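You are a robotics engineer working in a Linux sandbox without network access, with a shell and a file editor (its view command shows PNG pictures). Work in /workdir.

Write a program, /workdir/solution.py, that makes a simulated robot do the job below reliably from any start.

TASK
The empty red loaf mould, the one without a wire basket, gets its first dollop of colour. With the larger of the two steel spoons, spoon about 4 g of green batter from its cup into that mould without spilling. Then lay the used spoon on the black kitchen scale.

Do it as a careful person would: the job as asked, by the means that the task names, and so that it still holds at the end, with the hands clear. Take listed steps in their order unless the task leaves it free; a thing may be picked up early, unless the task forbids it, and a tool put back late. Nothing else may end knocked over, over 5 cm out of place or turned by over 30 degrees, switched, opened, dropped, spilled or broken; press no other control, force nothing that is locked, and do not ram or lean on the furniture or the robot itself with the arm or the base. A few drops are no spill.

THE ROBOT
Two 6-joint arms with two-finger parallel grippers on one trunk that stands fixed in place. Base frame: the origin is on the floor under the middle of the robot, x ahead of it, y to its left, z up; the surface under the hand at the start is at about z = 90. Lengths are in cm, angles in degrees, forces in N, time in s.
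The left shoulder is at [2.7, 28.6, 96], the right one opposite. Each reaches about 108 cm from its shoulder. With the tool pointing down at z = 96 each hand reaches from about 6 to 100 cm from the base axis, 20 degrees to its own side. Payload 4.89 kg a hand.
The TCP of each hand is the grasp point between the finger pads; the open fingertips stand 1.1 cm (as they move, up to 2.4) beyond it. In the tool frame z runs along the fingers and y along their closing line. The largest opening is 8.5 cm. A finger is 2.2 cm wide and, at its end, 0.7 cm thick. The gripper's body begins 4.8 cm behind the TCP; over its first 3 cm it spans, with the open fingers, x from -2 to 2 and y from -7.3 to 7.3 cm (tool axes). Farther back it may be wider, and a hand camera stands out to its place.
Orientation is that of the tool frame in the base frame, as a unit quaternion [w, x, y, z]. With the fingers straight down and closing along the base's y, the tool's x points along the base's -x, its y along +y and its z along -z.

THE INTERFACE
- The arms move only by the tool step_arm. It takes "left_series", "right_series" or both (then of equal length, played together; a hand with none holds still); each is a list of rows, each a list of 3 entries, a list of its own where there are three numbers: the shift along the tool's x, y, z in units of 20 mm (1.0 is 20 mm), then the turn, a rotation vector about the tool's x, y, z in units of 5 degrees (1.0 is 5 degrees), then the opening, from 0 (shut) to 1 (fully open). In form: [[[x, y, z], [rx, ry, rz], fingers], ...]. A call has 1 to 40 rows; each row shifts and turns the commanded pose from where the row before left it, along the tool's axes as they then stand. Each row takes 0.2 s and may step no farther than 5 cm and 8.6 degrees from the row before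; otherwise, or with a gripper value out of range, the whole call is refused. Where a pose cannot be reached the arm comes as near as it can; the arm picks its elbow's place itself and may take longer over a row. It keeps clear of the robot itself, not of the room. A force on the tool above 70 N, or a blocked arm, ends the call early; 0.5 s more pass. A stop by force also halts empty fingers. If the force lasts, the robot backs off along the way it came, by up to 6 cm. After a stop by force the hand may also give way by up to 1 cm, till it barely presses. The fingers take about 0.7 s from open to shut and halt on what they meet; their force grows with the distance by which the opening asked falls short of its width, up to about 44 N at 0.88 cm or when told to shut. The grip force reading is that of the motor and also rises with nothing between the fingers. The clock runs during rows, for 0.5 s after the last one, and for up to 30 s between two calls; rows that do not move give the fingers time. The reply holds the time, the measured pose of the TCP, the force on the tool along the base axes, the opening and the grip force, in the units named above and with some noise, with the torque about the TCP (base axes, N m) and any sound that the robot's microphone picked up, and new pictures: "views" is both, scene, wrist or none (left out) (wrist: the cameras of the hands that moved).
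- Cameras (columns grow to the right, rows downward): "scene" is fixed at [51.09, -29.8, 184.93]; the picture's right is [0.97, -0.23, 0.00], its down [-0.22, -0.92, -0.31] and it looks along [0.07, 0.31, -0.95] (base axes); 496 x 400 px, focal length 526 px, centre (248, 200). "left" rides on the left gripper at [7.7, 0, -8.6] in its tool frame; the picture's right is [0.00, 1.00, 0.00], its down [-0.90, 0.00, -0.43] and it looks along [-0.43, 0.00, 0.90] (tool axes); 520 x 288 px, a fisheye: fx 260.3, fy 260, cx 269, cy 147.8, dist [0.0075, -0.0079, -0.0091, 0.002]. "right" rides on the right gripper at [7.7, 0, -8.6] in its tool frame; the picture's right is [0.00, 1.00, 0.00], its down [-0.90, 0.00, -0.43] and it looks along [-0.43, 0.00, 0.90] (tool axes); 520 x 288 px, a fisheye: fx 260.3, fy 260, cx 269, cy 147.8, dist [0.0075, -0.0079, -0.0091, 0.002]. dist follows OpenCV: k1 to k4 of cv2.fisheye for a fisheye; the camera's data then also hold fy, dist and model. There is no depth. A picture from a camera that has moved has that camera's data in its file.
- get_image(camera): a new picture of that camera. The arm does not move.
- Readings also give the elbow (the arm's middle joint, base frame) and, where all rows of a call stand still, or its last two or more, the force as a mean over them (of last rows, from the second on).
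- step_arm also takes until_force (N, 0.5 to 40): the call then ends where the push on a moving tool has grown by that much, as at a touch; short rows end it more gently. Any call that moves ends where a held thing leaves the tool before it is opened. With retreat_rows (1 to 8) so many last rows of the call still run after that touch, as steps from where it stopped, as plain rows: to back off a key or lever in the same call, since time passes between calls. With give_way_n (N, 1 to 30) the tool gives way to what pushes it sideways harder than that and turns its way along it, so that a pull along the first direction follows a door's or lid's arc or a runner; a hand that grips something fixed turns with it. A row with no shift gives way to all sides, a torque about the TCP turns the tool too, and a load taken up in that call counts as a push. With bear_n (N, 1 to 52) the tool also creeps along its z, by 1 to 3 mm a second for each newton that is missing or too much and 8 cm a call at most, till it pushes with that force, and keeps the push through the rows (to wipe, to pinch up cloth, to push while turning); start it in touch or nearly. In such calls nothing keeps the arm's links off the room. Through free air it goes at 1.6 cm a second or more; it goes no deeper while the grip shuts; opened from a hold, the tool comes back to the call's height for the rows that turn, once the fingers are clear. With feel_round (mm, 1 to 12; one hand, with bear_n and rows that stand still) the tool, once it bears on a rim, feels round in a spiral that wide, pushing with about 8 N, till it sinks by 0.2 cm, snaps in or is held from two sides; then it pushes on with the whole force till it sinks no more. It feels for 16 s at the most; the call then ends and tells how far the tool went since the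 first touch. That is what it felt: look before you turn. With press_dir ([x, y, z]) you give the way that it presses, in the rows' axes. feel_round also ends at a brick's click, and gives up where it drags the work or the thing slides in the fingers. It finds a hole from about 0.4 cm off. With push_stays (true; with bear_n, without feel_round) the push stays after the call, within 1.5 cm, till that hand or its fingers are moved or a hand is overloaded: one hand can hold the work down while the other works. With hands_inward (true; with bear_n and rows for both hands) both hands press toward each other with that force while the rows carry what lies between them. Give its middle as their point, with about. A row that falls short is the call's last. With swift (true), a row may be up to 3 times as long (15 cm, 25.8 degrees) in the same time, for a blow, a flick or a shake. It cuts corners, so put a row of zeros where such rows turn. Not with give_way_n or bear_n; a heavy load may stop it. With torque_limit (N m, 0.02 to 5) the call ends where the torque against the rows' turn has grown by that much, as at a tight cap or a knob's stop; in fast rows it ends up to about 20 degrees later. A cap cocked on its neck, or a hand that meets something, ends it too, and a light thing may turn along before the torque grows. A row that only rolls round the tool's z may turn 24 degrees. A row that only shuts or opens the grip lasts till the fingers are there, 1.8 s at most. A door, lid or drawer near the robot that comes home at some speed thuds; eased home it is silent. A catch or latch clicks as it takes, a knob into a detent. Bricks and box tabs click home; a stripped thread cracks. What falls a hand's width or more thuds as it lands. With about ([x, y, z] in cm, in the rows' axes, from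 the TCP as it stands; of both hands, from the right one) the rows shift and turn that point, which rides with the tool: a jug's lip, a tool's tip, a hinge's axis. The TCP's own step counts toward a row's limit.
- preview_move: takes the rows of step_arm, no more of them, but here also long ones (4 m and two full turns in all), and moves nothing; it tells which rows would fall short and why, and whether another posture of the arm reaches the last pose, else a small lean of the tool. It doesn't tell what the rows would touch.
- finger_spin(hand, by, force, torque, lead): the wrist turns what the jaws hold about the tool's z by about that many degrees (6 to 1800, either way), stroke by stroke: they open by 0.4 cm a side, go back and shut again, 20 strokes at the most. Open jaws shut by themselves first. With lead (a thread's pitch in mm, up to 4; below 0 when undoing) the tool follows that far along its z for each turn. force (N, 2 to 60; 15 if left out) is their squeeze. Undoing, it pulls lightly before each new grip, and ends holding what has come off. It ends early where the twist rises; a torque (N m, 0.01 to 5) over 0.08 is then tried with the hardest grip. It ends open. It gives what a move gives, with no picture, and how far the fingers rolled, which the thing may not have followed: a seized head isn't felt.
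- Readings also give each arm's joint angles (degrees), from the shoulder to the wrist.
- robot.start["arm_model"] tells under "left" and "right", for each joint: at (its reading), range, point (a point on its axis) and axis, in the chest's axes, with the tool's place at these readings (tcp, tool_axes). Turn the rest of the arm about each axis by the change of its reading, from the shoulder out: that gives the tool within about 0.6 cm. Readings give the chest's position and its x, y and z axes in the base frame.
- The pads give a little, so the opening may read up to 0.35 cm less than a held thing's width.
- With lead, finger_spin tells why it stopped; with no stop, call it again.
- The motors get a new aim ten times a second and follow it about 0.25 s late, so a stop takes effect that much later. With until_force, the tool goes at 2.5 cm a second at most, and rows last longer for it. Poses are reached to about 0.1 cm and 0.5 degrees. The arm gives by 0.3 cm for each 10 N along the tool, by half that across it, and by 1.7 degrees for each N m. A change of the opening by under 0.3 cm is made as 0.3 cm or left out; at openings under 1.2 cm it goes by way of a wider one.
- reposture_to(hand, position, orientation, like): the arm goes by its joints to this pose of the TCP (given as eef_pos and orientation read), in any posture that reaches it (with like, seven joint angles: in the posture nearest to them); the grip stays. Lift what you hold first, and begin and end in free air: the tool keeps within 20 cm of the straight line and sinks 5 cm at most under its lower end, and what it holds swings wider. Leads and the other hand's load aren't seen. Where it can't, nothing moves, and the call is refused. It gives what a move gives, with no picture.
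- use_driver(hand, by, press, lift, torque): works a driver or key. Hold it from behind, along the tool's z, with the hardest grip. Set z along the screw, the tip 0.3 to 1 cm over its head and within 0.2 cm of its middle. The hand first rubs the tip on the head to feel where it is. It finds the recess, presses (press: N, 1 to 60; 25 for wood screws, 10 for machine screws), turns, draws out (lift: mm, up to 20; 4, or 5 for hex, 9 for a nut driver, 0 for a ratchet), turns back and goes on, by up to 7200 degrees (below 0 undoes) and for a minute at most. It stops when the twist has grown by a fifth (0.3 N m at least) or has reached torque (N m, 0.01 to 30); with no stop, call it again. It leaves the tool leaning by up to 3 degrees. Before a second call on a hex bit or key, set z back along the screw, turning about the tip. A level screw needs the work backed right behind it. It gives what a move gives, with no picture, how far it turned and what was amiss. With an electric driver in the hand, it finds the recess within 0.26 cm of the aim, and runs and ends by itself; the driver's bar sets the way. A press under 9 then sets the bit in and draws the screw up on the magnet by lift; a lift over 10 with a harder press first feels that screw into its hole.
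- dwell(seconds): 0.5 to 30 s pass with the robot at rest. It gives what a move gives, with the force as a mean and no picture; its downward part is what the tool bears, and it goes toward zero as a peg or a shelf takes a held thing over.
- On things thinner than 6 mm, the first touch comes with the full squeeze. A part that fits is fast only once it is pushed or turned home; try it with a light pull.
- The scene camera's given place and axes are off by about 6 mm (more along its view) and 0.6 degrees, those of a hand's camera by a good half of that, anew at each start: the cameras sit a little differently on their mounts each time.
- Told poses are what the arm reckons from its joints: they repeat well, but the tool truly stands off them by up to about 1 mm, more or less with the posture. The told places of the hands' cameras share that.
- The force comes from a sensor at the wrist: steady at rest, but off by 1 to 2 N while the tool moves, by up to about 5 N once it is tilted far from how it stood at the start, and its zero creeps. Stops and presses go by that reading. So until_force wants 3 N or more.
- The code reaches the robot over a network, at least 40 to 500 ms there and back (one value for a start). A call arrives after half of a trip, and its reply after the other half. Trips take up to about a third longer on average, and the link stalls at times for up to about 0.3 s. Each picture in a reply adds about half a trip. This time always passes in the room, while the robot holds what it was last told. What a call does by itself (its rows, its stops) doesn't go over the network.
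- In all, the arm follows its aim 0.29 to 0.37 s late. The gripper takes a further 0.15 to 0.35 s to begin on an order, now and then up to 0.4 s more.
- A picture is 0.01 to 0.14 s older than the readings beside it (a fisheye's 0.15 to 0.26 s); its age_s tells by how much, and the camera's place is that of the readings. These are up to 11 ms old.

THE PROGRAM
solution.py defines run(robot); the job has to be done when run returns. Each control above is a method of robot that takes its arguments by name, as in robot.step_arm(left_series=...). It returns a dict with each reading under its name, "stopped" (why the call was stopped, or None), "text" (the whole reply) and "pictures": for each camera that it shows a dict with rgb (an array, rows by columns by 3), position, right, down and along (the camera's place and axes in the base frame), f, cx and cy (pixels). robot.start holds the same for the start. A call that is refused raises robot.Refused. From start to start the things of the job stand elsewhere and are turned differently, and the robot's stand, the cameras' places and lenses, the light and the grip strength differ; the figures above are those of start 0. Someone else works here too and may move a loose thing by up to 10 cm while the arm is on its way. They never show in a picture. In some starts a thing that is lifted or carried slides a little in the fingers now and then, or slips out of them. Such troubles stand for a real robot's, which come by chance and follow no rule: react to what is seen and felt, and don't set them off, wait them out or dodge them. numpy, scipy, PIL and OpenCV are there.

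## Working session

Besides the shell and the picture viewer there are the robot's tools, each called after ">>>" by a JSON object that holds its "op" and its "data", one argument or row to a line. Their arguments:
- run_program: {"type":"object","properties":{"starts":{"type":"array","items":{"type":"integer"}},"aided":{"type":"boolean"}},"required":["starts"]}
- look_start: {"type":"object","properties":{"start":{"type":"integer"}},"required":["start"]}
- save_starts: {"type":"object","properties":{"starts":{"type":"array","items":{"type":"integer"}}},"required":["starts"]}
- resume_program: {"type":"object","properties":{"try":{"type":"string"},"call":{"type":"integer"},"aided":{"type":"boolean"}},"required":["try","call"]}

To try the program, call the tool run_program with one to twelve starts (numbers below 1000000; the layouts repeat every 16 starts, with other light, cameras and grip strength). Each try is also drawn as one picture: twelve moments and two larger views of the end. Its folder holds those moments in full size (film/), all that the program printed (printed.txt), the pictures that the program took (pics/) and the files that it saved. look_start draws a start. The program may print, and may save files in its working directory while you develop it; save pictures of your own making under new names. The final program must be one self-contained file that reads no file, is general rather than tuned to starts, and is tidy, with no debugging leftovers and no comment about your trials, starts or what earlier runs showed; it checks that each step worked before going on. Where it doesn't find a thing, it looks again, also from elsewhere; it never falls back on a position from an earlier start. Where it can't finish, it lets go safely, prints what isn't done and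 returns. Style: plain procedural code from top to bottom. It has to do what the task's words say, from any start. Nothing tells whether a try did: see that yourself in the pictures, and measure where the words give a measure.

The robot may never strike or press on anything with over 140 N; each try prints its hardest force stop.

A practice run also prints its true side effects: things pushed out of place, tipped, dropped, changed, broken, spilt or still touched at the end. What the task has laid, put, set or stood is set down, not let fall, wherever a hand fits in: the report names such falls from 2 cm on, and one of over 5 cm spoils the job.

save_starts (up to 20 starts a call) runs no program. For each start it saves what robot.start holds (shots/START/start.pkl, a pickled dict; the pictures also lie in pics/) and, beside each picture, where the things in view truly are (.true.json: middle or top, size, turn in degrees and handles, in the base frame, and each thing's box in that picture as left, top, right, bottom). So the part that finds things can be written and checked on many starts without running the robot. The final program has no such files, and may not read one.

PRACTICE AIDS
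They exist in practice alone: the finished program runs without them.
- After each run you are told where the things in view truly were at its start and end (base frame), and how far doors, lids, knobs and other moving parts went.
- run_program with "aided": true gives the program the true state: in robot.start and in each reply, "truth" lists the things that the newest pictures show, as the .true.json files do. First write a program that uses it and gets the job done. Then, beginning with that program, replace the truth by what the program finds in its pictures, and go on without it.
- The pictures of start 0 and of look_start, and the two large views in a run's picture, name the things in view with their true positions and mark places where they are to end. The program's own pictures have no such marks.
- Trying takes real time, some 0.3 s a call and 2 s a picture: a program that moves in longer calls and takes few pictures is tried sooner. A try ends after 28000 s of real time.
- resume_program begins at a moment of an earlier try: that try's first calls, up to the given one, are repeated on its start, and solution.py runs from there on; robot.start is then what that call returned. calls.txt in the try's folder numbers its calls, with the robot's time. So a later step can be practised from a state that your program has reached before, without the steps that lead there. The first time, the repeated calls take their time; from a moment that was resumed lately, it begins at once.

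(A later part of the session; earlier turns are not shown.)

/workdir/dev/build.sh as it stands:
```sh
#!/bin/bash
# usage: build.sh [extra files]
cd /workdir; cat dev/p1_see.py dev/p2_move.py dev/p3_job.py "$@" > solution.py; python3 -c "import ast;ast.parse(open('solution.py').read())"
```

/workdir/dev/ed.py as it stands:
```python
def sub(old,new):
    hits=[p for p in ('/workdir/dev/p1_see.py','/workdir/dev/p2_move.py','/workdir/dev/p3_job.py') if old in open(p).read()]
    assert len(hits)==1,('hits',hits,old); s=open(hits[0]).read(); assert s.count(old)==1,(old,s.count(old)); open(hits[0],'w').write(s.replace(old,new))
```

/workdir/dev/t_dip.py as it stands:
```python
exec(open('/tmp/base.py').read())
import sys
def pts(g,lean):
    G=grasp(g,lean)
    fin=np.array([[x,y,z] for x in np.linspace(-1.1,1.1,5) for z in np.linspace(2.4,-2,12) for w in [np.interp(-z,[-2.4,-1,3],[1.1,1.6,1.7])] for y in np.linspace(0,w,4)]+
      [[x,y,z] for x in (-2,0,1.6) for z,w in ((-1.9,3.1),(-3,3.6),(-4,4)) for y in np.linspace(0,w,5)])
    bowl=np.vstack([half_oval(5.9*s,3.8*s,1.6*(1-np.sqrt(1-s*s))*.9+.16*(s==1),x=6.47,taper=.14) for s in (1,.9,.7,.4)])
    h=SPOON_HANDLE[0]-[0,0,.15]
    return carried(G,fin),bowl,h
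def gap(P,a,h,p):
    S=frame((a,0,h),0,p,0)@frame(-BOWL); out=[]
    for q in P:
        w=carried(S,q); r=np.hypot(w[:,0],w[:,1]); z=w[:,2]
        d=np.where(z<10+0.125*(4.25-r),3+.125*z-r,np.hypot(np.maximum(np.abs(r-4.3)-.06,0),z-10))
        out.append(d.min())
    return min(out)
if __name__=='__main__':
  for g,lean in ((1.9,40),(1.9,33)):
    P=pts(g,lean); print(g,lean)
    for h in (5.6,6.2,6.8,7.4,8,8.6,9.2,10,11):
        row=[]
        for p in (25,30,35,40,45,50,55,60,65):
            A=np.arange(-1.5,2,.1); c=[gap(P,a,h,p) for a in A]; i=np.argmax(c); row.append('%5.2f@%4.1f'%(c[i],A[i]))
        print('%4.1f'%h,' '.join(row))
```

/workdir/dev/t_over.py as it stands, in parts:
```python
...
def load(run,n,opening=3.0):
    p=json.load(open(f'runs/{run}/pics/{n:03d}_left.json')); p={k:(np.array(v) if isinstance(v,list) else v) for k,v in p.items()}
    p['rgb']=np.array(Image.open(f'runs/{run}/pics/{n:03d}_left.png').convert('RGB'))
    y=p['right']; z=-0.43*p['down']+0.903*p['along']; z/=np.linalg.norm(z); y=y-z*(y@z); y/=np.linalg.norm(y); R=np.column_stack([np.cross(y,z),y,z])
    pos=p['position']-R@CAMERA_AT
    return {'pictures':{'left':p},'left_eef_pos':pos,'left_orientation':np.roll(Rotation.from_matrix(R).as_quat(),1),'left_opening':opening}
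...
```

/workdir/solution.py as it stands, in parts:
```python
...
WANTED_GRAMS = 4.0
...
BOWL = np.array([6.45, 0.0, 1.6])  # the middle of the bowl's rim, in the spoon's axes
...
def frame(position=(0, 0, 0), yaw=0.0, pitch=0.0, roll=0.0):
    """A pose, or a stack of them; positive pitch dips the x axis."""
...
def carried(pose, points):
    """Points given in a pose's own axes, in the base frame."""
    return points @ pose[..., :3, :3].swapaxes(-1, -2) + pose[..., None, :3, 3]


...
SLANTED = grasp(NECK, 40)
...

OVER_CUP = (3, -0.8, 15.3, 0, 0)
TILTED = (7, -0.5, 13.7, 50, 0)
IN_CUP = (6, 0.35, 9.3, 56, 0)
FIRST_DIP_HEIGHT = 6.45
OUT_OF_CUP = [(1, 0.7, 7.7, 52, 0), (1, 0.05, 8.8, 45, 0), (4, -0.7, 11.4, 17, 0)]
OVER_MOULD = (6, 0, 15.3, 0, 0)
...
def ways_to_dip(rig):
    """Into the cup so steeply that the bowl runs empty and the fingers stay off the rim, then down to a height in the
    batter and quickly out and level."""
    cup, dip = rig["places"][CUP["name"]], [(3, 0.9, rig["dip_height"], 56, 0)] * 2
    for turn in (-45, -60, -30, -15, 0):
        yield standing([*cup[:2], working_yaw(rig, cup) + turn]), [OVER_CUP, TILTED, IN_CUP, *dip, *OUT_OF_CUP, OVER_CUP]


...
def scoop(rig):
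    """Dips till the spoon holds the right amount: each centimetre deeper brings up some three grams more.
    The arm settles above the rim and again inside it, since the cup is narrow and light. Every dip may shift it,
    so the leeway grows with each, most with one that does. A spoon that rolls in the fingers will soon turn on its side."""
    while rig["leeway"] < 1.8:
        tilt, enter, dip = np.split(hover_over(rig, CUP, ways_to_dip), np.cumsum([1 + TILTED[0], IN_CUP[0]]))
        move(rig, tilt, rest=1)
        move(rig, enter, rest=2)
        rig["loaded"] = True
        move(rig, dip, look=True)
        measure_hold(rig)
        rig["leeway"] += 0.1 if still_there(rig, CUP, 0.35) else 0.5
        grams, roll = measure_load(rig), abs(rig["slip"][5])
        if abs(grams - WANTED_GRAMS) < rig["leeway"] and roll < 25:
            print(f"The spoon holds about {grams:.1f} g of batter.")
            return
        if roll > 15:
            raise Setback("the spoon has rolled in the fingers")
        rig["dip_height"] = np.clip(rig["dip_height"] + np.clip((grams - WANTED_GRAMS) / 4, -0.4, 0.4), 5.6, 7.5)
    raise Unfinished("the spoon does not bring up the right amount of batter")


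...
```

```bash
cd /workdir; cat > dev/t_exit.py <<'EOF'
exec(open('/workdir/old/v7/solution.py').read())
exec(open('/workdir/dev/t_dip.py').read().split("if __name__")[0].split("import sys")[1])
P=pts(2.1,40)
def gaps(a,h,p):
    S=frame((a,0,h),0,p,0)@frame(-BOWL); out=[]
    for q in P:
        w=carried(S,q); r=np.hypot(w[:,0],w[:,1]); z=w[:,2]
        d=np.where(z<10+0.125*(4.25-r),3+.125*z-r,np.hypot(np.maximum(np.abs(r-4.3)-.06,0),z-10))
        out.append(d.min())
    return np.round(out,2)
for h in (6.8,6.45,6.3,6.15,5.9,5.6):
    print(h,[ (a,gaps(a,h,56).tolist()) for a in (0.7,0.9,1.1)])
for name,keys in dict(old=[(3,.9,6.45,56),(1,.7,7.7,52),(1,.05,8.8,45),(4,-.7,11.4,17),(3,-.8,15.3,0)],
   V3=[(3,.9,6.3,56),(1,.7,7.7,52),(1,.05,8.8,45),(1,-.3,12.4,45),(7,-.8,15.3,0)],
   V4=[(3,.9,6.15,56),(2,0,13,56),(8,-.8,15.3,0)],
   V6=[(3,.9,6.25,56),(1,.5,9.0,54),(1,-.2,12.5,47),(7,-.8,15.3,0)]).items():
    K=np.array(keys); rows=np.vstack([K[0,1:]]+[np.linspace(a[1:],b[1:],int(b[0])+1)[1:] for a,b in zip(K,K[1:])])
    print(name)
    T=[frame((a,0,h),0,p,0)@frame(-BOWL)@SLANTED for a,h,p in rows]
    for i,(r,t) in enumerate(zip(rows,T)): print('  ',np.round(r,2),gaps(*r),'tcp step %.2f'%np.linalg.norm(t[:3,3]-T[max(i-1,0)][:3,3]))
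EOF
python3 dev/t_exit.py; grep -h "load" runs/052_*/log.txt runs/055_*/log.txt | head -60
```

```text
6.8 [(0.7, [0.77, 1.18, 2.05]), (0.9, [0.95, 0.98, 2.19]), (1.1, [1.13, 0.78, 2.33])]
6.45 [(0.7, [0.71, 1.14, 1.8]), (0.9, [0.9, 0.94, 1.95]), (1.1, [1.08, 0.74, 2.09])]
6.3 [(0.7, [0.69, 1.12, 1.7]), (0.9, [0.88, 0.92, 1.84]), (1.1, [1.07, 0.72, 1.99])]
6.15 [(0.7, [0.67, 1.1, 1.59]), (0.9, [0.86, 0.9, 1.74]), (1.1, [1.05, 0.7, 1.88])]
5.9 [(0.7, [0.64, 1.07, 1.43]), (0.9, [0.83, 0.87, 1.56]), (1.1, [1.02, 0.67, 1.71])]
5.6 [(0.7, [0.6, 1.03, 1.21]), (0.9, [0.79, 0.83, 1.35]), (1.1, [0.98, 0.63, 1.49])]
old
   [ 0.9   6.45 56.  ] [0.9  0.94 1.95] tcp step 0.00
   [ 0.7  7.7 52. ] [1.04 1.14 2.31] tcp step 1.22
   [ 0.05  8.8  45.  ] [1.43 1.69 2.1 ] tcp step 1.47
   [-0.14  9.45 38.  ] [1.57 1.61 1.99] tcp step 0.80
   [-0.32 10.1  31.  ] [1.75 1.48 2.02] tcp step 0.72
   [-0.51 10.75 24.  ] [1.93 1.46 2.15] tcp step 0.65
   [-0.7 11.4 17. ] [2.13 1.51 2.35] tcp step 0.57
   [-0.73 12.7  11.33] [2.9  2.31 3.31] tcp step 0.81
   [-0.77 14.    5.67] [3.56 3.3  4.26] tcp step 0.78
   [-0.8 15.3  0. ] [4.23 4.34 5.21] tcp step 0.74
V3
   [ 0.9  6.3 56. ] [0.88 0.92 1.84] tcp step 0.00
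   [ 0.7  7.7 52. ] [1.04 1.14 2.31] tcp step 1.35
   [ 0.05  8.8  45.  ] [1.43 1.69 2.1 ] tcp step 1.47
   [-0.3 12.4 45. ] [4.99 2.47 5.03] tcp step 3.62
   [-0.37 12.81 38.57] [4.98 2.48 5.06] tcp step 0.61
   [-0.44 13.23 32.14] [4.93 2.72 5.09] tcp step 0.56
   [-0.51 13.64 25.71] [4.85 3.14 5.12] tcp step 0.51
   [-0.59 14.06 19.29] [4.73 3.53 5.15] tcp step 0.47
   [-0.66 14.47 12.86] [4.58 3.91 5.17] tcp step 0.42
   [-0.73 14.89  6.43] [4.41 4.16 5.19] tcp step 0.38
   [-0.8 15.3  0. ] [4.23 4.34 5.21] tcp step 0.34
V4
   [ 0.9   6.15 56.  ] [0.86 0.9  1.74] tcp step 0.00
   [ 0.45  9.57 56.  ] [3.1  1.78 3.59] tcp step 3.45
   [ 0. 13. 56.] [6.25 2.63 6.28] tcp step 3.45
   [-0.1  13.29 49.  ] [6.13 2.61 6.16] tcp step 0.76
   [-0.2  13.58 42.  ] [5.97 2.74 6.03] tcp step 0.72
   [-0.3  13.86 35.  ] [5.76 3.02 5.91] tcp step 0.68
   [-0.4  14.15 28.  ] [5.5  3.42 5.77] tcp step 0.65
   [-0.5  14.44 21.  ] [5.21 3.73 5.64] tcp step 0.61
   [-0.6  14.73 14.  ] [4.9  4.11 5.5 ] tcp step 0.57
   [-0.7  15.01  7.  ] [4.57 4.3  5.35] tcp step 0.54
   [-0.8 15.3  0. ] [4.23 4.34 5.21] tcp step 0.51
V6
   [ 0.9   6.25 56.  ] [0.87 0.91 1.81] tcp step 0.00
   [ 0.5  9.  54. ] [2.41 1.58 3.14] tcp step 2.73
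   [-0.2 12.5 47. ] [5.22 2.44 5.27] tcp step 3.43
   [-0.29 12.9  40.29] [5.18 2.46 5.26] tcp step 0.66
   [-0.37 13.3  33.57] [5.1  2.7  5.26] tcp step 0.61
   [-0.46 13.7  26.86] [4.99 3.12 5.25] tcp step 0.56
   [-0.54 14.1  20.14] [4.83 3.52 5.25] tcp step 0.52
   [-0.63 14.5  13.43] [4.64 3.96 5.24] tcp step 0.47
   [-0.71 14.9   6.71] [4.44 4.18 5.22] tcp step 0.42
   [-0.8 15.3  0. ] [4.23 4.34 5.21] tcp step 0.38
load 4.07 0.44
load 0.00 0.25
load 3.40 0.42
load 3.71 0.44
load 0.00 0.37
load 1.42 0.42
load 1.13 0.35
load 0.00 0.13
load 4.27 0.52
load 0.00 0.24grep: runs/055_*/log.txt: No such file or directory
```

```bash
cd /workdir; python3 - <<'EOF'
import pickle,numpy as np
R=pickle.load(open('dev/jumps.pkl','rb'))
first=[];n=[]
for T in R:
    L=[]
    for a,b in zip(T,T[1:]):
        if np.linalg.norm(a['cup']-a['bowl'][:2])<2 and np.linalg.norm(a['bowl']-b['bowl'])<2 and 1<b['n']-a['n']<8: L.append(round(b['g'],1))
    if L: print(T[0]['tag'],int(T[0]['tag'][4:])%16,L); first.append(L[0]); n.append(len(L))
print(np.percentile(first,[0,5,25,50,75,95,100]),np.mean(n))
EOF
```

```text
041/122 10 [3.1, 3.8]
041/123 11 [4.0]
041/124 12 [3.6]
041/125 13 [3.8]
041/126 14 [2.5, 2.5, 4.7, 4.3]
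041/127 15 [3.2, 3.1, 3.7]
042/112 0 [2.3, 4.7, 3.7]
042/113 1 [4.0]
042/114 2 [3.7]
042/115 3 [4.5, 4.5, 3.5, 4.2]
042/116 4 [4.6, 4.6, 3.5]
042/117 5 [4.5, 2.6, 4.6, 3.8]
042/118 6 [3.1, 3.3, 3.9]
042/119 7 [3.6, 4.9, 4.9, 3.6, 5.0, 3.5, 3.5, 4.3, 4.2, 3.2]
042/120 8 [3.1]
042/121 9 [4.1]
044/128 0 [4.5]
044/129 1 [3.6]
044/130 2 [3.4, 3.3, 3.6]
044/131 3 [3.7]
044/132 4 [3.9]
044/133 5 [3.9]
044/134 6 [3.5]
044/135 7 [3.5]
044/136 8 [4.2]
044/137 9 [2.7, 3.3, 4.3]
044/138 10 [3.2, 3.2, 3.5]
044/139 11 [4.4]
045/1140 4 [4.3]
045/1141 5 [3.9]
045/1142 6 [4.4, 4.4]
045/1143 7 [3.7]
045/1144 8 [2.8, 2.8, 3.5]
045/1145 9 [6.4, 5.1, 4.4]
045/1146 10 [4.5, 4.7, 4.5]
045/1147 11 [3.7]
045/1148 12 [3.8]
045/1149 13 [4.3, 4.3, 3.8]
045/1150 14 [2.9, 4.6, 4.9, 4.8, 4.7, 5.7, 5.7, 3.7]
045/1151 15 [3.9]
047/2000 0 [3.1, 3.9]
047/2001 1 [4.0]
047/2002 2 [4.4, 3.9]
047/2003 3 [4.3]
047/2004 4 [4.2]
047/2005 5 [3.9]
047/2006 6 [2.3, 5.8, 5.7, 4.7, 4.6]
047/2007 7 [3.1, 3.7]
047/2008 8 [4.5, 4.6, 5.4, 4.7, 4.7, 4.7, 5.0, 3.8, 0.0, 6.1, 5.5, 4.3]
047/2009 9 [4.3, 4.1]
047/2010 10 [4.3]
047/2011 11 [4.4, 4.3, 3.8]
048/2012 12 [4.6]
048/2013 13 [4.1]
048/2014 14 [3.8]
048/2015 15 [3.9]
048/2016 0 [3.5, 3.6, 4.6]
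048/2017 1 [3.9]
048/2018 2 [3.5]
048/2019 3 [3.8]
048/2028 12 [4.3]
048/2029 13 [2.4, 4.6, 4.2, 5.3, 3.9]
048/2030 14 [3.4, 4.0, 4.2, 5.9, 2.5, 0.0, 6.4, 4.5, 5.0, 4.0, 5.2, 5.0, 6.0, 7.1, 7.0, 0.0, 4.5, 5.1, 1.4, 0.0, 6.3]
048/2031 15 [4.4]
052/1150 14 [4.1]
052/2016 0 [3.3, 3.4, 3.7]
052/2030 14 [1.5, 1.1, 0.0, 4.3]
[1.5  2.43 3.4  3.9  4.3  4.5  6.4 ] 2.5074626865671643
```

```bash
cd /workdir/dev; python3 - <<'EOF'
exec(open('ed.py').read())
sub('OVER_CUP = (3, -0.8, 15.3, 0, 0)','OVER_CUP = (8, -0.8, 15.3, 0, 0)')
sub('FIRST_DIP_HEIGHT = 6.45','FIRST_DIP_HEIGHT = 6.15')
sub('OUT_OF_CUP = [(1, 0.7, 7.7, 52, 0), (1, 0.05, 8.8, 45, 0), (4, -0.7, 11.4, 17, 0)]','OUT_OF_CUP = (2, 0, 13.0, 56, 0)')
sub('*dip, *OUT_OF_CUP, OVER_CUP]','*dip, OUT_OF_CUP, OVER_CUP]')
sub('''batter and quickly out and level."""''','''batter and quickly straight up. The bowl is levelled only above the rim, where its tip cannot meet the wall."""''')
sub('np.clip((grams - WANTED_GRAMS) / 4, -0.4, 0.4), 5.6, 7.5)','np.clip((grams - WANTED_GRAMS) / 3.5, -0.4, 0.4), 5.3, 7.3)')
EOF
cd ..; dev/build.sh; diff solution.py old/v7/solution.py; time OMP_NUM_THREADS=1 python3 dev/mock.py 0 3 7 13 | tail -20
```

```text
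731c731
< OVER_CUP = (8, -0.8, 15.3, 0, 0)
---
> OVER_CUP = (3, -0.8, 15.3, 0, 0)
734,735c734,735
< FIRST_DIP_HEIGHT = 6.15
< OUT_OF_CUP = (2, 0, 13.0, 56, 0)
---
> FIRST_DIP_HEIGHT = 6.45
> OUT_OF_CUP = [(1, 0.7, 7.7, 52, 0), (1, 0.05, 8.8, 45, 0), (4, -0.7, 11.4, 17, 0)]
775c775
<     batter and quickly straight up. The bowl is levelled only above the rim, where its tip cannot meet the wall."""
---
>     batter and quickly out and level."""
778c778
<         yield standing([*cup[:2], working_yaw(rig, cup) + turn]), [OVER_CUP, TILTED, IN_CUP, *dip, OUT_OF_CUP, OVER_CUP]
---
>         yield standing([*cup[:2], working_yaw(rig, cup) + turn]), [OVER_CUP, TILTED, IN_CUP, *dip, *OUT_OF_CUP, OVER_CUP]
816c816
<         rig["dip_height"] = np.clip(rig["dip_height"] + np.clip((grams - WANTED_GRAMS) / 3.5, -0.4, 0.4), 5.3, 7.3)
---
>         rig["dip_height"] = np.clip(rig["dip_height"] + np.clip((grams - WANTED_GRAMS) / 4, -0.4, 0.4), 5.6, 7.5)
0 t 126 calls 45 worst (np.float64(0.7), 122) unreach 0 end [  0.8   1.2 -50. ] [] The batter
3 t 92 calls 32 worst (np.float64(1.1), 39) unreach 0 end [  0.8   1.2 -50. ] [] The batter
7 t 137 calls 45 worst (np.float64(1.0), 131) unreach 0 end [  0.8   1.2 -50. ] [] The batter
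13 t 93 calls 32 worst (np.float64(0.2), 87) unreach 0 end [  1.    1.3 -60. ] [] The batter
real	0m11.531s
user	0m11.017s
sys	0m0.537s
```

```bash
cd /workdir; mkdir -p old/v8; cp dev/p1_see.py dev/p2_move.py dev/p3_job.py solution.py old/v8/
```

```text
(no output)
```

>>> {"op": "run_program", "data": {
  "starts": [3008,3009,3010,3011,3012,3013,3014,3015,3020,3021,3022,3023]
}}

```text
start 3008: the program ran to its end; ended at 148 s after 52 calls; force stops 0; side effects: none; picture: runs/057_start3008/film.png
truly, at the start (base frame, cm): spoon middle [58.9, 10.6, 90.9], turned 74.0 degrees; cup of green batter middle [60.5, -10.1, 95.0], turned 85.0 degrees; empty loaf mould middle [78.4, -0.5, 94.7], turned -98.0 degrees; kitchen scale pan top [71.8, -27.0, 91.8], turned -90.0 degrees; kitchen scale tare button middle [61.4, -32.5, 91.9], slid to -0.0 (shut 0.0, open 0.2); kitchen scale middle [70.0, -27.0, 90.9], turned -90.0 degrees
truly, at the end (base frame, cm): spoon middle [70.7, -26.0, 92.7], turned -50.0 degrees; cup of green batter middle [60.5, -10.1, 95.0], turned 85.0 degrees; empty loaf mould middle [78.4, -0.5, 94.7], turned -98.0 degrees; kitchen scale pan top [71.8, -27.0, 91.8], turned -90.0 degrees; kitchen scale middle [70.0, -27.0, 90.9], turned -90.0 degrees; kitchen scale tare button middle [61.4, -32.5, 91.9], slid to -0.0 (shut 0.0, open 0.2); wire basket middle [101.4, 5.2, 95.7], turned -79.0 degrees; rainbow soap loaf middle [101.5, 4.9, 95.2]; loaf mould middle [101.5, 5.0, 95.3], turned -79.0 degrees
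truly, parts that move: kitchen scale tare button slides from 0 (shut) to 2 (open) mm: -0 at the start, -0 to -0 on the way, -0 at the end; trigger of the thermometer slides from 0 (shut) to 5 (open) mm: -0 at the start, -0 to -0 on the way, -0 at the end
Setback: the spoon is no longer where it was seen
The spoon holds about 3.9 g of batter.
The batter is in the mould and the spoon lies on the scale.

start 3009: the program ran to its end; ended at 137 s after 50 calls; force stops 0; side effects: none; picture: runs/057_start3009/film.png
truly, at the start (base frame, cm): spoon middle [78.7, 62.1, 90.9], turned -85.0 degrees; cup of green batter middle [70.3, 10.9, 95.0], turned -167.0 degrees; empty loaf mould middle [83.8, 6.6, 94.7], turned 93.0 degrees; kitchen scale pan top [76.8, -22.0, 91.8], turned -90.0 degrees
truly, at the end (base frame, cm): spoon middle [76.3, -20.7, 92.7], turned -70.0 degrees; cup of green batter middle [70.3, 10.9, 95.0], turned -167.0 degrees; empty loaf mould middle [83.8, 6.6, 94.7], turned 93.0 degrees; kitchen scale pan top [76.8, -22.0, 91.8], turned -90.0 degrees; kitchen scale middle [75.0, -22.0, 90.9], turned -90.0 degrees; kitchen scale tare button middle [66.4, -27.5, 91.9], slid to -0.0 (shut 0.0, open 0.2); wire basket middle [106.4, 10.2, 95.7], turned -79.0 degrees; lid middle [65.0, -90.5, 110.6], turned -110.0 degrees; rainbow soap loaf middle [106.5, 9.9, 95.2]; loaf mould middle [106.5, 10.0, 95.3], turned -79.0 degrees
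truly, parts that move: kitchen scale tare button slides from 0 (shut) to 2 (open) mm: -0 at the start, -0 to -0 on the way, -0 at the end; top left drawer unit drawer slides from 0 (shut) to 475 (open) mm: 0 at the start, 0 to 0 on the way, 0 at the end; dial turns from 0 (shut) to 355 (open) degrees: 0 at the start, 0 to 0 on the way, 0 at the end; second left drawer unit drawer slides from 0 (shut) to 475 (open) mm: 0 at the start, 0 to 0 on the way, 0 at the end
Setback: the spoon is no longer where it was seen
The spoon holds about 3.9 g of batter.
The batter is in the mould and the spoon lies on the scale.

start 3010: the program ran to its end; ended at 216 s after 71 calls; force stops 0; side effects: none; picture: runs/057_start3010/film.png
truly, at the start (base frame, cm): spoon middle [61.0, 44.5, 90.9], turned 16.0 degrees; cup of green batter middle [65.8, 7.6, 95.0], turned -41.0 degrees; empty loaf mould middle [84.1, -1.3, 94.7], turned 93.0 degrees; kitchen scale pan top [71.8, -32.0, 91.8], turned -90.0 degrees; kitchen scale tare button middle [61.4, -37.5, 91.9], slid to -0.0 (shut 0.0, open 0.2); kitchen scale middle [70.0, -32.0, 90.9], turned -90.0 degrees; pink spatula spoon middle [86.2, 25.8, 90.4], turned -47.0 degrees; stick blender middle [87.0, 71.0, 107.0], turned -90.0 degrees
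truly, at the end (base frame, cm): spoon middle [71.0, -30.7, 92.7], turned -60.0 degrees; cup of green batter middle [65.8, 7.6, 95.0], turned -41.0 degrees; empty loaf mould middle [84.1, -1.3, 94.7], turned 93.0 degrees; kitchen scale pan top [71.8, -32.0, 91.8], turned -90.0 degrees; kitchen scale middle [70.0, -32.0, 90.9], turned -90.0 degrees; kitchen scale tare button middle [61.4, -37.5, 91.9], slid to -0.0 (shut 0.0, open 0.2); wire basket middle [101.4, 0.2, 95.7], turned -79.0 degrees; rainbow soap loaf middle [101.5, -0.1, 95.2]; loaf mould middle [101.5, 0.0, 95.3], turned -79.0 degrees; teal spatula spoon middle [93.0, -42.5, 90.4], turned 6.0 degrees
truly, parts that move: kitchen scale tare button slides from 0 (shut) to 2 (open) mm: -0 at the start, -0 to -0 on the way, -0 at the end; top left drawer unit drawer slides from 0 (shut) to 475 (open) mm: 0 at the start, 0 to 0 on the way, 0 at the end; second left drawer unit drawer slides from 0 (shut) to 475 (open) mm: 0 at the start, 0 to 0 on the way, 0 at the end
Setback: the spoon has slipped out of the fingers
The spoon holds about 4.5 g of batter.
The batter is in the mould and the spoon lies on the scale.

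start 3011: the program ran to its end; ended at 165 s after 53 calls; force stops 0; side effects: none; picture: runs/057_start3011/film.png
truly, at the start (base frame, cm): spoon middle [79.5, 56.4, 90.9], turned -36.0 degrees; cup of green batter middle [72.0, 10.0, 95.0], turned 122.0 degrees; empty loaf mould middle [86.5, 8.5, 94.7], turned -83.0 degrees; kitchen scale pan top [76.8, -22.0, 91.8], turned -90.0 degrees; kitchen scale tare button middle [66.4, -27.5, 91.9], slid to -0.0 (shut 0.0, open 0.2); kitchen scale middle [75.0, -22.0, 90.9], turned -90.0 degrees
truly, at the end (base frame, cm): spoon middle [76.0, -21.0, 92.7], turned -51.0 degrees; cup of green batter middle [72.0, 10.0, 95.0], turned 122.0 degrees; empty loaf mould middle [86.5, 8.5, 94.7], turned -83.0 degrees; kitchen scale pan top [76.8, -22.0, 91.8], turned -90.0 degrees; kitchen scale middle [75.0, -22.0, 90.9], turned -90.0 degrees; kitchen scale tare button middle [66.4, -27.5, 91.9], slid to -0.0 (shut 0.0, open 0.2); lid middle [65.0, -90.5, 110.6], turned -110.0 degrees; wire basket middle [106.4, 10.2, 95.7], turned -79.0 degrees; rainbow soap loaf middle [106.5, 10.0, 95.2]
truly, parts that move: kitchen scale tare button slides from 0 (shut) to 2 (open) mm: -0 at the start, -0 to -0 on the way, -0 at the end; top left drawer unit drawer slides from 0 (shut) to 475 (open) mm: 0 at the start, 0 to 0 on the way, 0 at the end; dial turns from 0 (shut) to 355 (open) degrees: 0 at the start, 0 to 0 on the way, 0 at the end; second left drawer unit drawer slides from 0 (shut) to 475 (open) mm: 0 at the start, 0 to 0 on the way, 0 at the end
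Setback: the spoon has slipped out of the fingers
The spoon holds about 3.7 g of batter.
Setback: the spoon has turned on its side in the fingers
The batter is in the mould and the spoon lies on the scale.

start 3012: the program ran to its end; ended at 126 s after 44 calls; force stops 0; side effects: none; picture: runs/057_start3012/film.png
truly, at the start (base frame, cm): spoon middle [80.8, 50.6, 90.9], turned 131.0 degrees; cup of green batter middle [69.4, 7.3, 95.0], turned -161.0 degrees; empty loaf mould middle [87.9, 1.0, 94.7], turned -91.0 degrees; kitchen scale pan top [76.8, -27.0, 91.8], turned -90.0 degrees; kitchen scale tare button middle [66.4, -32.5, 91.9], slid to -0.0 (shut 0.0, open 0.2); kitchen scale middle [75.0, -27.0, 90.9], turned -90.0 degrees
truly, at the end (base frame, cm): spoon middle [75.9, -25.9, 92.7], turned -50.0 degrees; cup of green batter middle [69.4, 7.3, 95.0], turned -161.0 degrees; empty loaf mould middle [87.9, 1.0, 94.7], turned -91.0 degrees; kitchen scale pan top [76.8, -27.0, 91.8], turned -90.0 degrees; kitchen scale middle [75.0, -27.0, 90.9], turned -90.0 degrees; kitchen scale tare button middle [66.4, -32.5, 91.9], slid to -0.0 (shut 0.0, open 0.2); wire basket middle [106.4, 5.2, 95.7], turned -79.0 degrees; rainbow soap loaf middle [106.5, 5.0, 95.2]; loaf mould middle [106.5, 5.0, 95.3], turned -79.0 degrees
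truly, parts that move: kitchen scale tare button slides from 0 (shut) to 2 (open) mm: -0 at the start, -0 to -0 on the way, -0 at the end; top left drawer unit drawer slides from 0 (shut) to 475 (open) mm: 0 at the start, 0 to 0 on the way, 0 at the end; dial turns from 0 (shut) to 355 (open) degrees: 0 at the start, 0 to 0 on the way, 0 at the end; second left drawer unit drawer slides from 0 (shut) to 475 (open) mm: 0 at the start, 0 to 0 on the way, 0 at the end
The spoon holds about 3.6 g of batter.
The batter is in the mould and the spoon lies on the scale.

start 3013: the program ran to its end; ended at 173 s after 58 calls; force stops 0; side effects: none; picture: runs/057_start3013/film.png
truly, at the start (base frame, cm): spoon middle [63.6, 46.0, 90.9], turned 42.0 degrees; cup of green batter middle [63.3, 18.0, 95.0], turned -171.0 degrees; empty loaf mould middle [85.0, 5.0, 94.7], turned -90.0 degrees; kitchen scale pan top [76.8, -27.0, 91.8], turned -90.0 degrees; kitchen scale tare button middle [66.4, -32.5, 91.9], slid to -0.0 (shut 0.0, open 0.2); kitchen scale middle [75.0, -27.0, 90.9], turned -90.0 degrees
truly, at the end (base frame, cm): spoon middle [75.6, -25.9, 92.7], turned -50.0 degrees; cup of green batter middle [63.3, 18.0, 95.0], turned -171.0 degrees; empty loaf mould middle [85.0, 5.0, 94.7], turned -90.0 degrees; kitchen scale pan top [76.8, -27.0, 91.8], turned -90.0 degrees; kitchen scale middle [75.0, -27.0, 90.9], turned -90.0 degrees; kitchen scale tare button middle [66.4, -32.5, 91.9], slid to -0.0 (shut 0.0, open 0.2); wire basket middle [106.4, 5.2, 95.7], turned -79.0 degrees; rainbow soap loaf middle [106.5, 4.9, 95.2]; loaf mould middle [106.5, 5.0, 95.3], turned -79.0 degrees
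truly, parts that move: kitchen scale tare button slides from 0 (shut) to 2 (open) mm: -0 at the start, -0 to -0 on the way, -0 at the end; top left drawer unit drawer slides from 0 (shut) to 475 (open) mm: 0 at the start, 0 to 0 on the way, 0 at the end
Setback: the spoon is no longer where it was seen
The spoon holds about 3.9 g of batter.
The batter is in the mould and the spoon lies on the scale.

start 3014: the program ran to its end; ended at 132 s after 45 calls; force stops 0; side effects: none; picture: runs/057_start3014/film.png
truly, at the start (base frame, cm): spoon middle [74.3, 46.2, 90.9], turned 14.0 degrees; cup of green batter middle [66.8, 12.3, 95.0], turned -42.0 degrees; empty loaf mould middle [81.7, -2.3, 94.7], turned -84.0 degrees; kitchen scale pan top [76.8, -32.0, 91.8], turned -90.0 degrees; kitchen scale tare button middle [66.4, -37.5, 91.9], slid to -0.0 (shut 0.0, open 0.2)
truly, at the end (base frame, cm): spoon middle [75.6, -29.8, 92.7], turned -70.0 degrees; cup of green batter middle [66.8, 12.3, 95.0], turned -42.0 degrees; empty loaf mould middle [81.7, -2.3, 94.7], turned -84.0 degrees; kitchen scale pan top [76.8, -32.0, 91.8], turned -90.0 degrees; kitchen scale middle [75.0, -32.0, 90.9], turned -90.0 degrees; kitchen scale tare button middle [66.4, -37.5, 91.9], slid to -0.0 (shut 0.0, open 0.2); wire basket middle [106.4, 0.2, 95.7], turned -79.0 degrees; rainbow soap loaf middle [106.5, -0.1, 95.2]; loaf mould middle [106.5, 0.0, 95.3], turned -79.0 degrees
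truly, parts that move: kitchen scale tare button slides from 0 (shut) to 2 (open) mm: -0 at the start, -0 to -0 on the way, -0 at the end; key of the stick blender slides from 0 (shut) to 3 (open) mm: -0 at the start, -0 to -0 on the way, -0 at the end; top left drawer unit drawer slides from 0 (shut) to 475 (open) mm: 0 at the start, 0 to 0 on the way, 0 at the end; dial turns from 0 (shut) to 355 (open) degrees: 0 at the start, 0 to 0 on the way, 0 at the end; second left drawer unit drawer slides from 0 (shut) to 475 (open) mm: 0 at the start, 0 to 0 on the way, 0 at the end
The spoon holds about 3.7 g of batter.
The batter is in the mould and the spoon lies on the scale.

start 3015: the program ran to its end; ended at 255 s after 101 calls; force stops 0; side effects: none; picture: runs/057_start3015/film.png
truly, at the start (base frame, cm): spoon middle [90.7, 48.2, 90.9], turned 31.0 degrees; cup of green batter middle [69.3, -9.2, 95.0], turned 135.0 degrees; empty loaf mould middle [85.0, 5.0, 94.7], turned -90.0 degrees; kitchen scale pan top [76.8, -27.0, 91.8], turned -90.0 degrees; kitchen scale tare button middle [66.4, -32.5, 91.9], slid to -0.0 (shut 0.0, open 0.2); kitchen scale middle [75.0, -27.0, 90.9], turned -90.0 degrees
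truly, at the end (base frame, cm): spoon middle [75.8, -25.8, 92.7], turned -49.0 degrees; cup of green batter middle [69.3, -9.2, 95.0], turned 135.0 degrees; empty loaf mould middle [85.0, 5.0, 94.7], turned -90.0 degrees; kitchen scale pan top [76.8, -27.0, 91.8], turned -90.0 degrees; kitchen scale middle [75.0, -27.0, 90.9], turned -90.0 degrees; kitchen scale tare button middle [66.4, -32.5, 91.9], slid to -0.0 (shut 0.0, open 0.2); wire basket middle [106.4, 5.2, 95.7], turned -79.0 degrees; rainbow soap loaf middle [106.5, 5.0, 95.2]; loaf mould middle [106.5, 5.0, 95.3], turned -79.0 degrees
truly, parts that move: kitchen scale tare button slides from 0 (shut) to 2 (open) mm: -0 at the start, -0 to -0 on the way, -0 at the end; dial turns from 0 (shut) to 355 (open) degrees: 0 at the start, 0 to 0 on the way, 0 at the end; top left drawer unit drawer slides from 0 (shut) to 475 (open) mm: 0 at the start, 0 to 0 on the way, 0 at the end; second left drawer unit drawer slides from 0 (shut) to 475 (open) mm: 0 at the start, 0 to 0 on the way, 0 at the end; hot plate stir dial turns from 0 (shut) to 180 (open) degrees: 0 at the start, 0 to 0 on the way, 0 at the end
Setback: the spoon has slipped out of the fingers
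Setback: the spoon has slipped out of the fingers
Setback: the spoon has slipped out of the fingers
The spoon holds about 3.8 g of batter.
The batter is in the mould and the spoon lies on the scale.

start 3020: the program ran to its end; ended at 136 s after 46 calls; force stops 0; side effects: none; picture: runs/057_start3020/film.png
truly, at the start (base frame, cm): spoon middle [72.2, 35.8, 90.9], turned 55.0 degrees; cup of green batter middle [61.0, 12.2, 95.0], turned -17.0 degrees; empty loaf mould middle [82.0, 1.7, 94.7], turned 91.0 degrees; kitchen scale pan top [76.8, -27.0, 91.8], turned -90.0 degrees; kitchen scale tare button middle [66.4, -32.5, 91.9], slid to -0.0 (shut 0.0, open 0.2); kitchen scale middle [75.0, -27.0, 90.9], turned -90.0 degrees
truly, at the end (base frame, cm): spoon middle [75.9, -25.9, 92.7], turned -50.0 degrees; cup of green batter middle [61.0, 12.2, 95.0], turned -17.0 degrees; empty loaf mould middle [82.0, 1.7, 94.7], turned 91.0 degrees; kitchen scale pan top [76.8, -27.0, 91.8], turned -90.0 degrees; kitchen scale middle [75.0, -27.0, 90.9], turned -90.0 degrees; kitchen scale tare button middle [66.4, -32.5, 91.9], slid to -0.0 (shut 0.0, open 0.2); wire basket middle [106.4, 5.2, 95.7], turned -79.0 degrees; rainbow soap loaf middle [106.5, 5.0, 95.2]; loaf mould middle [106.5, 5.0, 95.3], turned -79.0 degrees; teal spatula spoon middle [98.0, -37.5, 90.4], turned 6.0 degrees
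truly, parts that move: kitchen scale tare button slides from 0 (shut) to 2 (open) mm: -0 at the start, -0 to -0 on the way, -0 at the end; top left drawer unit drawer slides from 0 (shut) to 475 (open) mm: 0 at the start, 0 to 0 on the way, 0 at the end
The spoon holds about 3.7 g of batter.
The batter is in the mould and the spoon lies on the scale.

start 3021: the program ran to its end; ended at 100 s after 35 calls; force stops 0; side effects: none; picture: runs/057_start3021/film.png
truly, at the start (base frame, cm): spoon middle [72.0, 46.1, 90.9], turned -38.0 degrees; cup of green batter middle [66.1, 12.1, 95.0], turned -167.0 degrees; empty loaf mould middle [90.0, 10.0, 94.7], turned -90.0 degrees; kitchen scale pan top [81.8, -22.0, 91.8], turned -90.0 degrees; kitchen scale tare button middle [71.4, -27.5, 91.9], slid to -0.0 (shut 0.0, open 0.2); kitchen scale middle [80.0, -22.0, 90.9], turned -90.0 degrees
truly, at the end (base frame, cm): spoon middle [82.0, -20.0, 92.7], turned -62.0 degrees; cup of green batter middle [66.1, 12.1, 95.0], turned -167.0 degrees; empty loaf mould middle [90.0, 10.0, 94.7], turned -90.0 degrees; kitchen scale pan top [81.8, -22.0, 91.8], turned -90.0 degrees; kitchen scale middle [80.0, -22.0, 90.9], turned -90.0 degrees; kitchen scale tare button middle [71.4, -27.5, 91.9], slid to -0.0 (shut 0.0, open 0.2)
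truly, parts that move: kitchen scale tare button slides from 0 (shut) to 2 (open) mm: -0 at the start, -0 to -0 on the way, -0 at the end; top left drawer unit drawer slides from 0 (shut) to 475 (open) mm: 0 at the start, 0 to 0 on the way, 0 at the end
The spoon holds about 3.8 g of batter.
Setback: the spoon has turned on its side in the fingers
The batter is in the mould and the spoon lies on the scale.

start 3022: the program ran to its end; ended at 205 s after 66 calls; force stops 0; side effects: none; picture: runs/057_start3022/film.png
truly, at the start (base frame, cm): spoon middle [62.6, 52.8, 90.9], turned 127.0 degrees; cup of green batter middle [61.7, -7.0, 95.0], turned -110.0 degrees; empty loaf mould middle [88.5, 1.7, 94.7], turned -92.0 degrees; kitchen scale pan top [76.8, -27.0, 91.8], turned -90.0 degrees; kitchen scale tare button middle [66.4, -32.5, 91.9], slid to -0.0 (shut 0.0, open 0.2); kitchen scale middle [75.0, -27.0, 90.9], turned -90.0 degrees; pink spatula spoon middle [91.2, 30.8, 90.4], turned -47.0 degrees
truly, at the end (base frame, cm): spoon middle [76.4, -25.5, 92.7], turned -69.0 degrees; cup of green batter middle [61.7, -7.0, 95.0], turned -110.0 degrees; empty loaf mould middle [88.5, 1.7, 94.7], turned -92.0 degrees; kitchen scale pan top [76.8, -27.0, 91.8], turned -90.0 degrees; kitchen scale middle [75.0, -27.0, 90.9], turned -90.0 degrees; kitchen scale tare button middle [66.4, -32.5, 91.9], slid to -0.0 (shut 0.0, open 0.2); wire basket middle [106.4, 5.2, 95.7], turned -79.0 degrees; rainbow soap loaf middle [106.5, 4.9, 95.2]; loaf mould middle [106.5, 5.0, 95.3], turned -79.0 degrees
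truly, parts that move: kitchen scale tare button slides from 0 (shut) to 2 (open) mm: -0 at the start, -0 to -0 on the way, -0 at the end; top left drawer unit drawer slides from 0 (shut) to 475 (open) mm: 0 at the start, 0 to 0 on the way, 0 at the end; second left drawer unit drawer slides from 0 (shut) to 475 (open) mm: 0 at the start, 0 to 0 on the way, 0 at the end; dial turns from 0 (shut) to 355 (open) degrees: 0 at the start, 0 to 0 on the way, 0 at the end
Setback: the spoon is no longer where it was seen
The spoon holds about 4.0 g of batter.
The batter is in the mould and the spoon lies on the scale.

start 3023: the program ran to its end; ended at 147 s after 50 calls; force stops 0; side effects: none; picture: runs/057_start3023/film.png
truly, at the start (base frame, cm): spoon middle [65.5, 34.7, 90.9], turned 40.0 degrees; cup of green batter middle [65.3, -4.5, 95.0], turned 3.0 degrees; empty loaf mould middle [84.8, -2.6, 94.7], turned 103.0 degrees; kitchen scale pan top [76.8, -32.0, 91.8], turned -90.0 degrees; kitchen scale tare button middle [66.4, -37.5, 91.9], slid to -0.0 (shut 0.0, open 0.2); kitchen scale middle [75.0, -32.0, 90.9], turned -90.0 degrees
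truly, at the end (base frame, cm): spoon middle [75.8, -30.8, 92.7], turned -51.0 degrees; cup of green batter middle [65.3, -4.5, 95.0], turned 3.0 degrees; empty loaf mould middle [84.8, -2.6, 94.7], turned 103.0 degrees; kitchen scale pan top [76.8, -32.0, 91.8], turned -90.0 degrees; kitchen scale middle [75.0, -32.0, 90.9], turned -90.0 degrees; kitchen scale tare button middle [66.4, -37.5, 91.9], slid to -0.0 (shut 0.0, open 0.2); wire basket middle [106.4, 0.2, 95.7], turned -79.0 degrees; rainbow soap loaf middle [106.5, -0.1, 95.2]; loaf mould middle [106.5, 0.0, 95.3], turned -79.0 degrees; teal spatula spoon middle [98.0, -42.5, 90.4], turned 6.0 degrees
truly, parts that move: kitchen scale tare button slides from 0 (shut) to 2 (open) mm: -0 at the start, -0 to -0 on the way, -0 at the end; top left drawer unit drawer slides from 0 (shut) to 475 (open) mm: 0 at the start, 0 to 0 on the way, 0 at the end
The spoon holds about 3.6 g of batter.
The batter is in the mould and the spoon lies on the scale.
```

```bash
cd /workdir; cat dev/v_end12.py; python3 dev/v_end12.py 057; python3 -c "
from PIL import Image; print(Image.open('v/a.png').size)"
```

```text
import sys,glob
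from PIL import Image, ImageDraw
ds=sorted(glob.glob(f'/workdir/runs/{sys.argv[1]}_start*'))
W=Image.new('RGB',(4*470,3*420))
for k,d in enumerate(ds):
    x,y=470*(k%4),420*(k//4)
    f=Image.open(sorted(glob.glob(d+'/film/*.png'))[-1]).convert('RGB'); W.paste(f.resize((372,300)),(x-36,y))
    L=sorted(glob.glob(d+'/pics/*left.png'))
    W.paste(Image.open(L[-1]).convert('RGB').crop((130,20,420,200)).resize((193,120)),(x,y+300))
    W.paste(Image.open(L[-3]).convert('RGB').crop((140,60,400,260)).resize((156,120)),(x+195,y+300))
    ImageDraw.Draw(W).text((x+4,y+4),d[-9:],fill=(255,255,0))
W.save('/workdir/v/a.png')
(1880, 1260)
```

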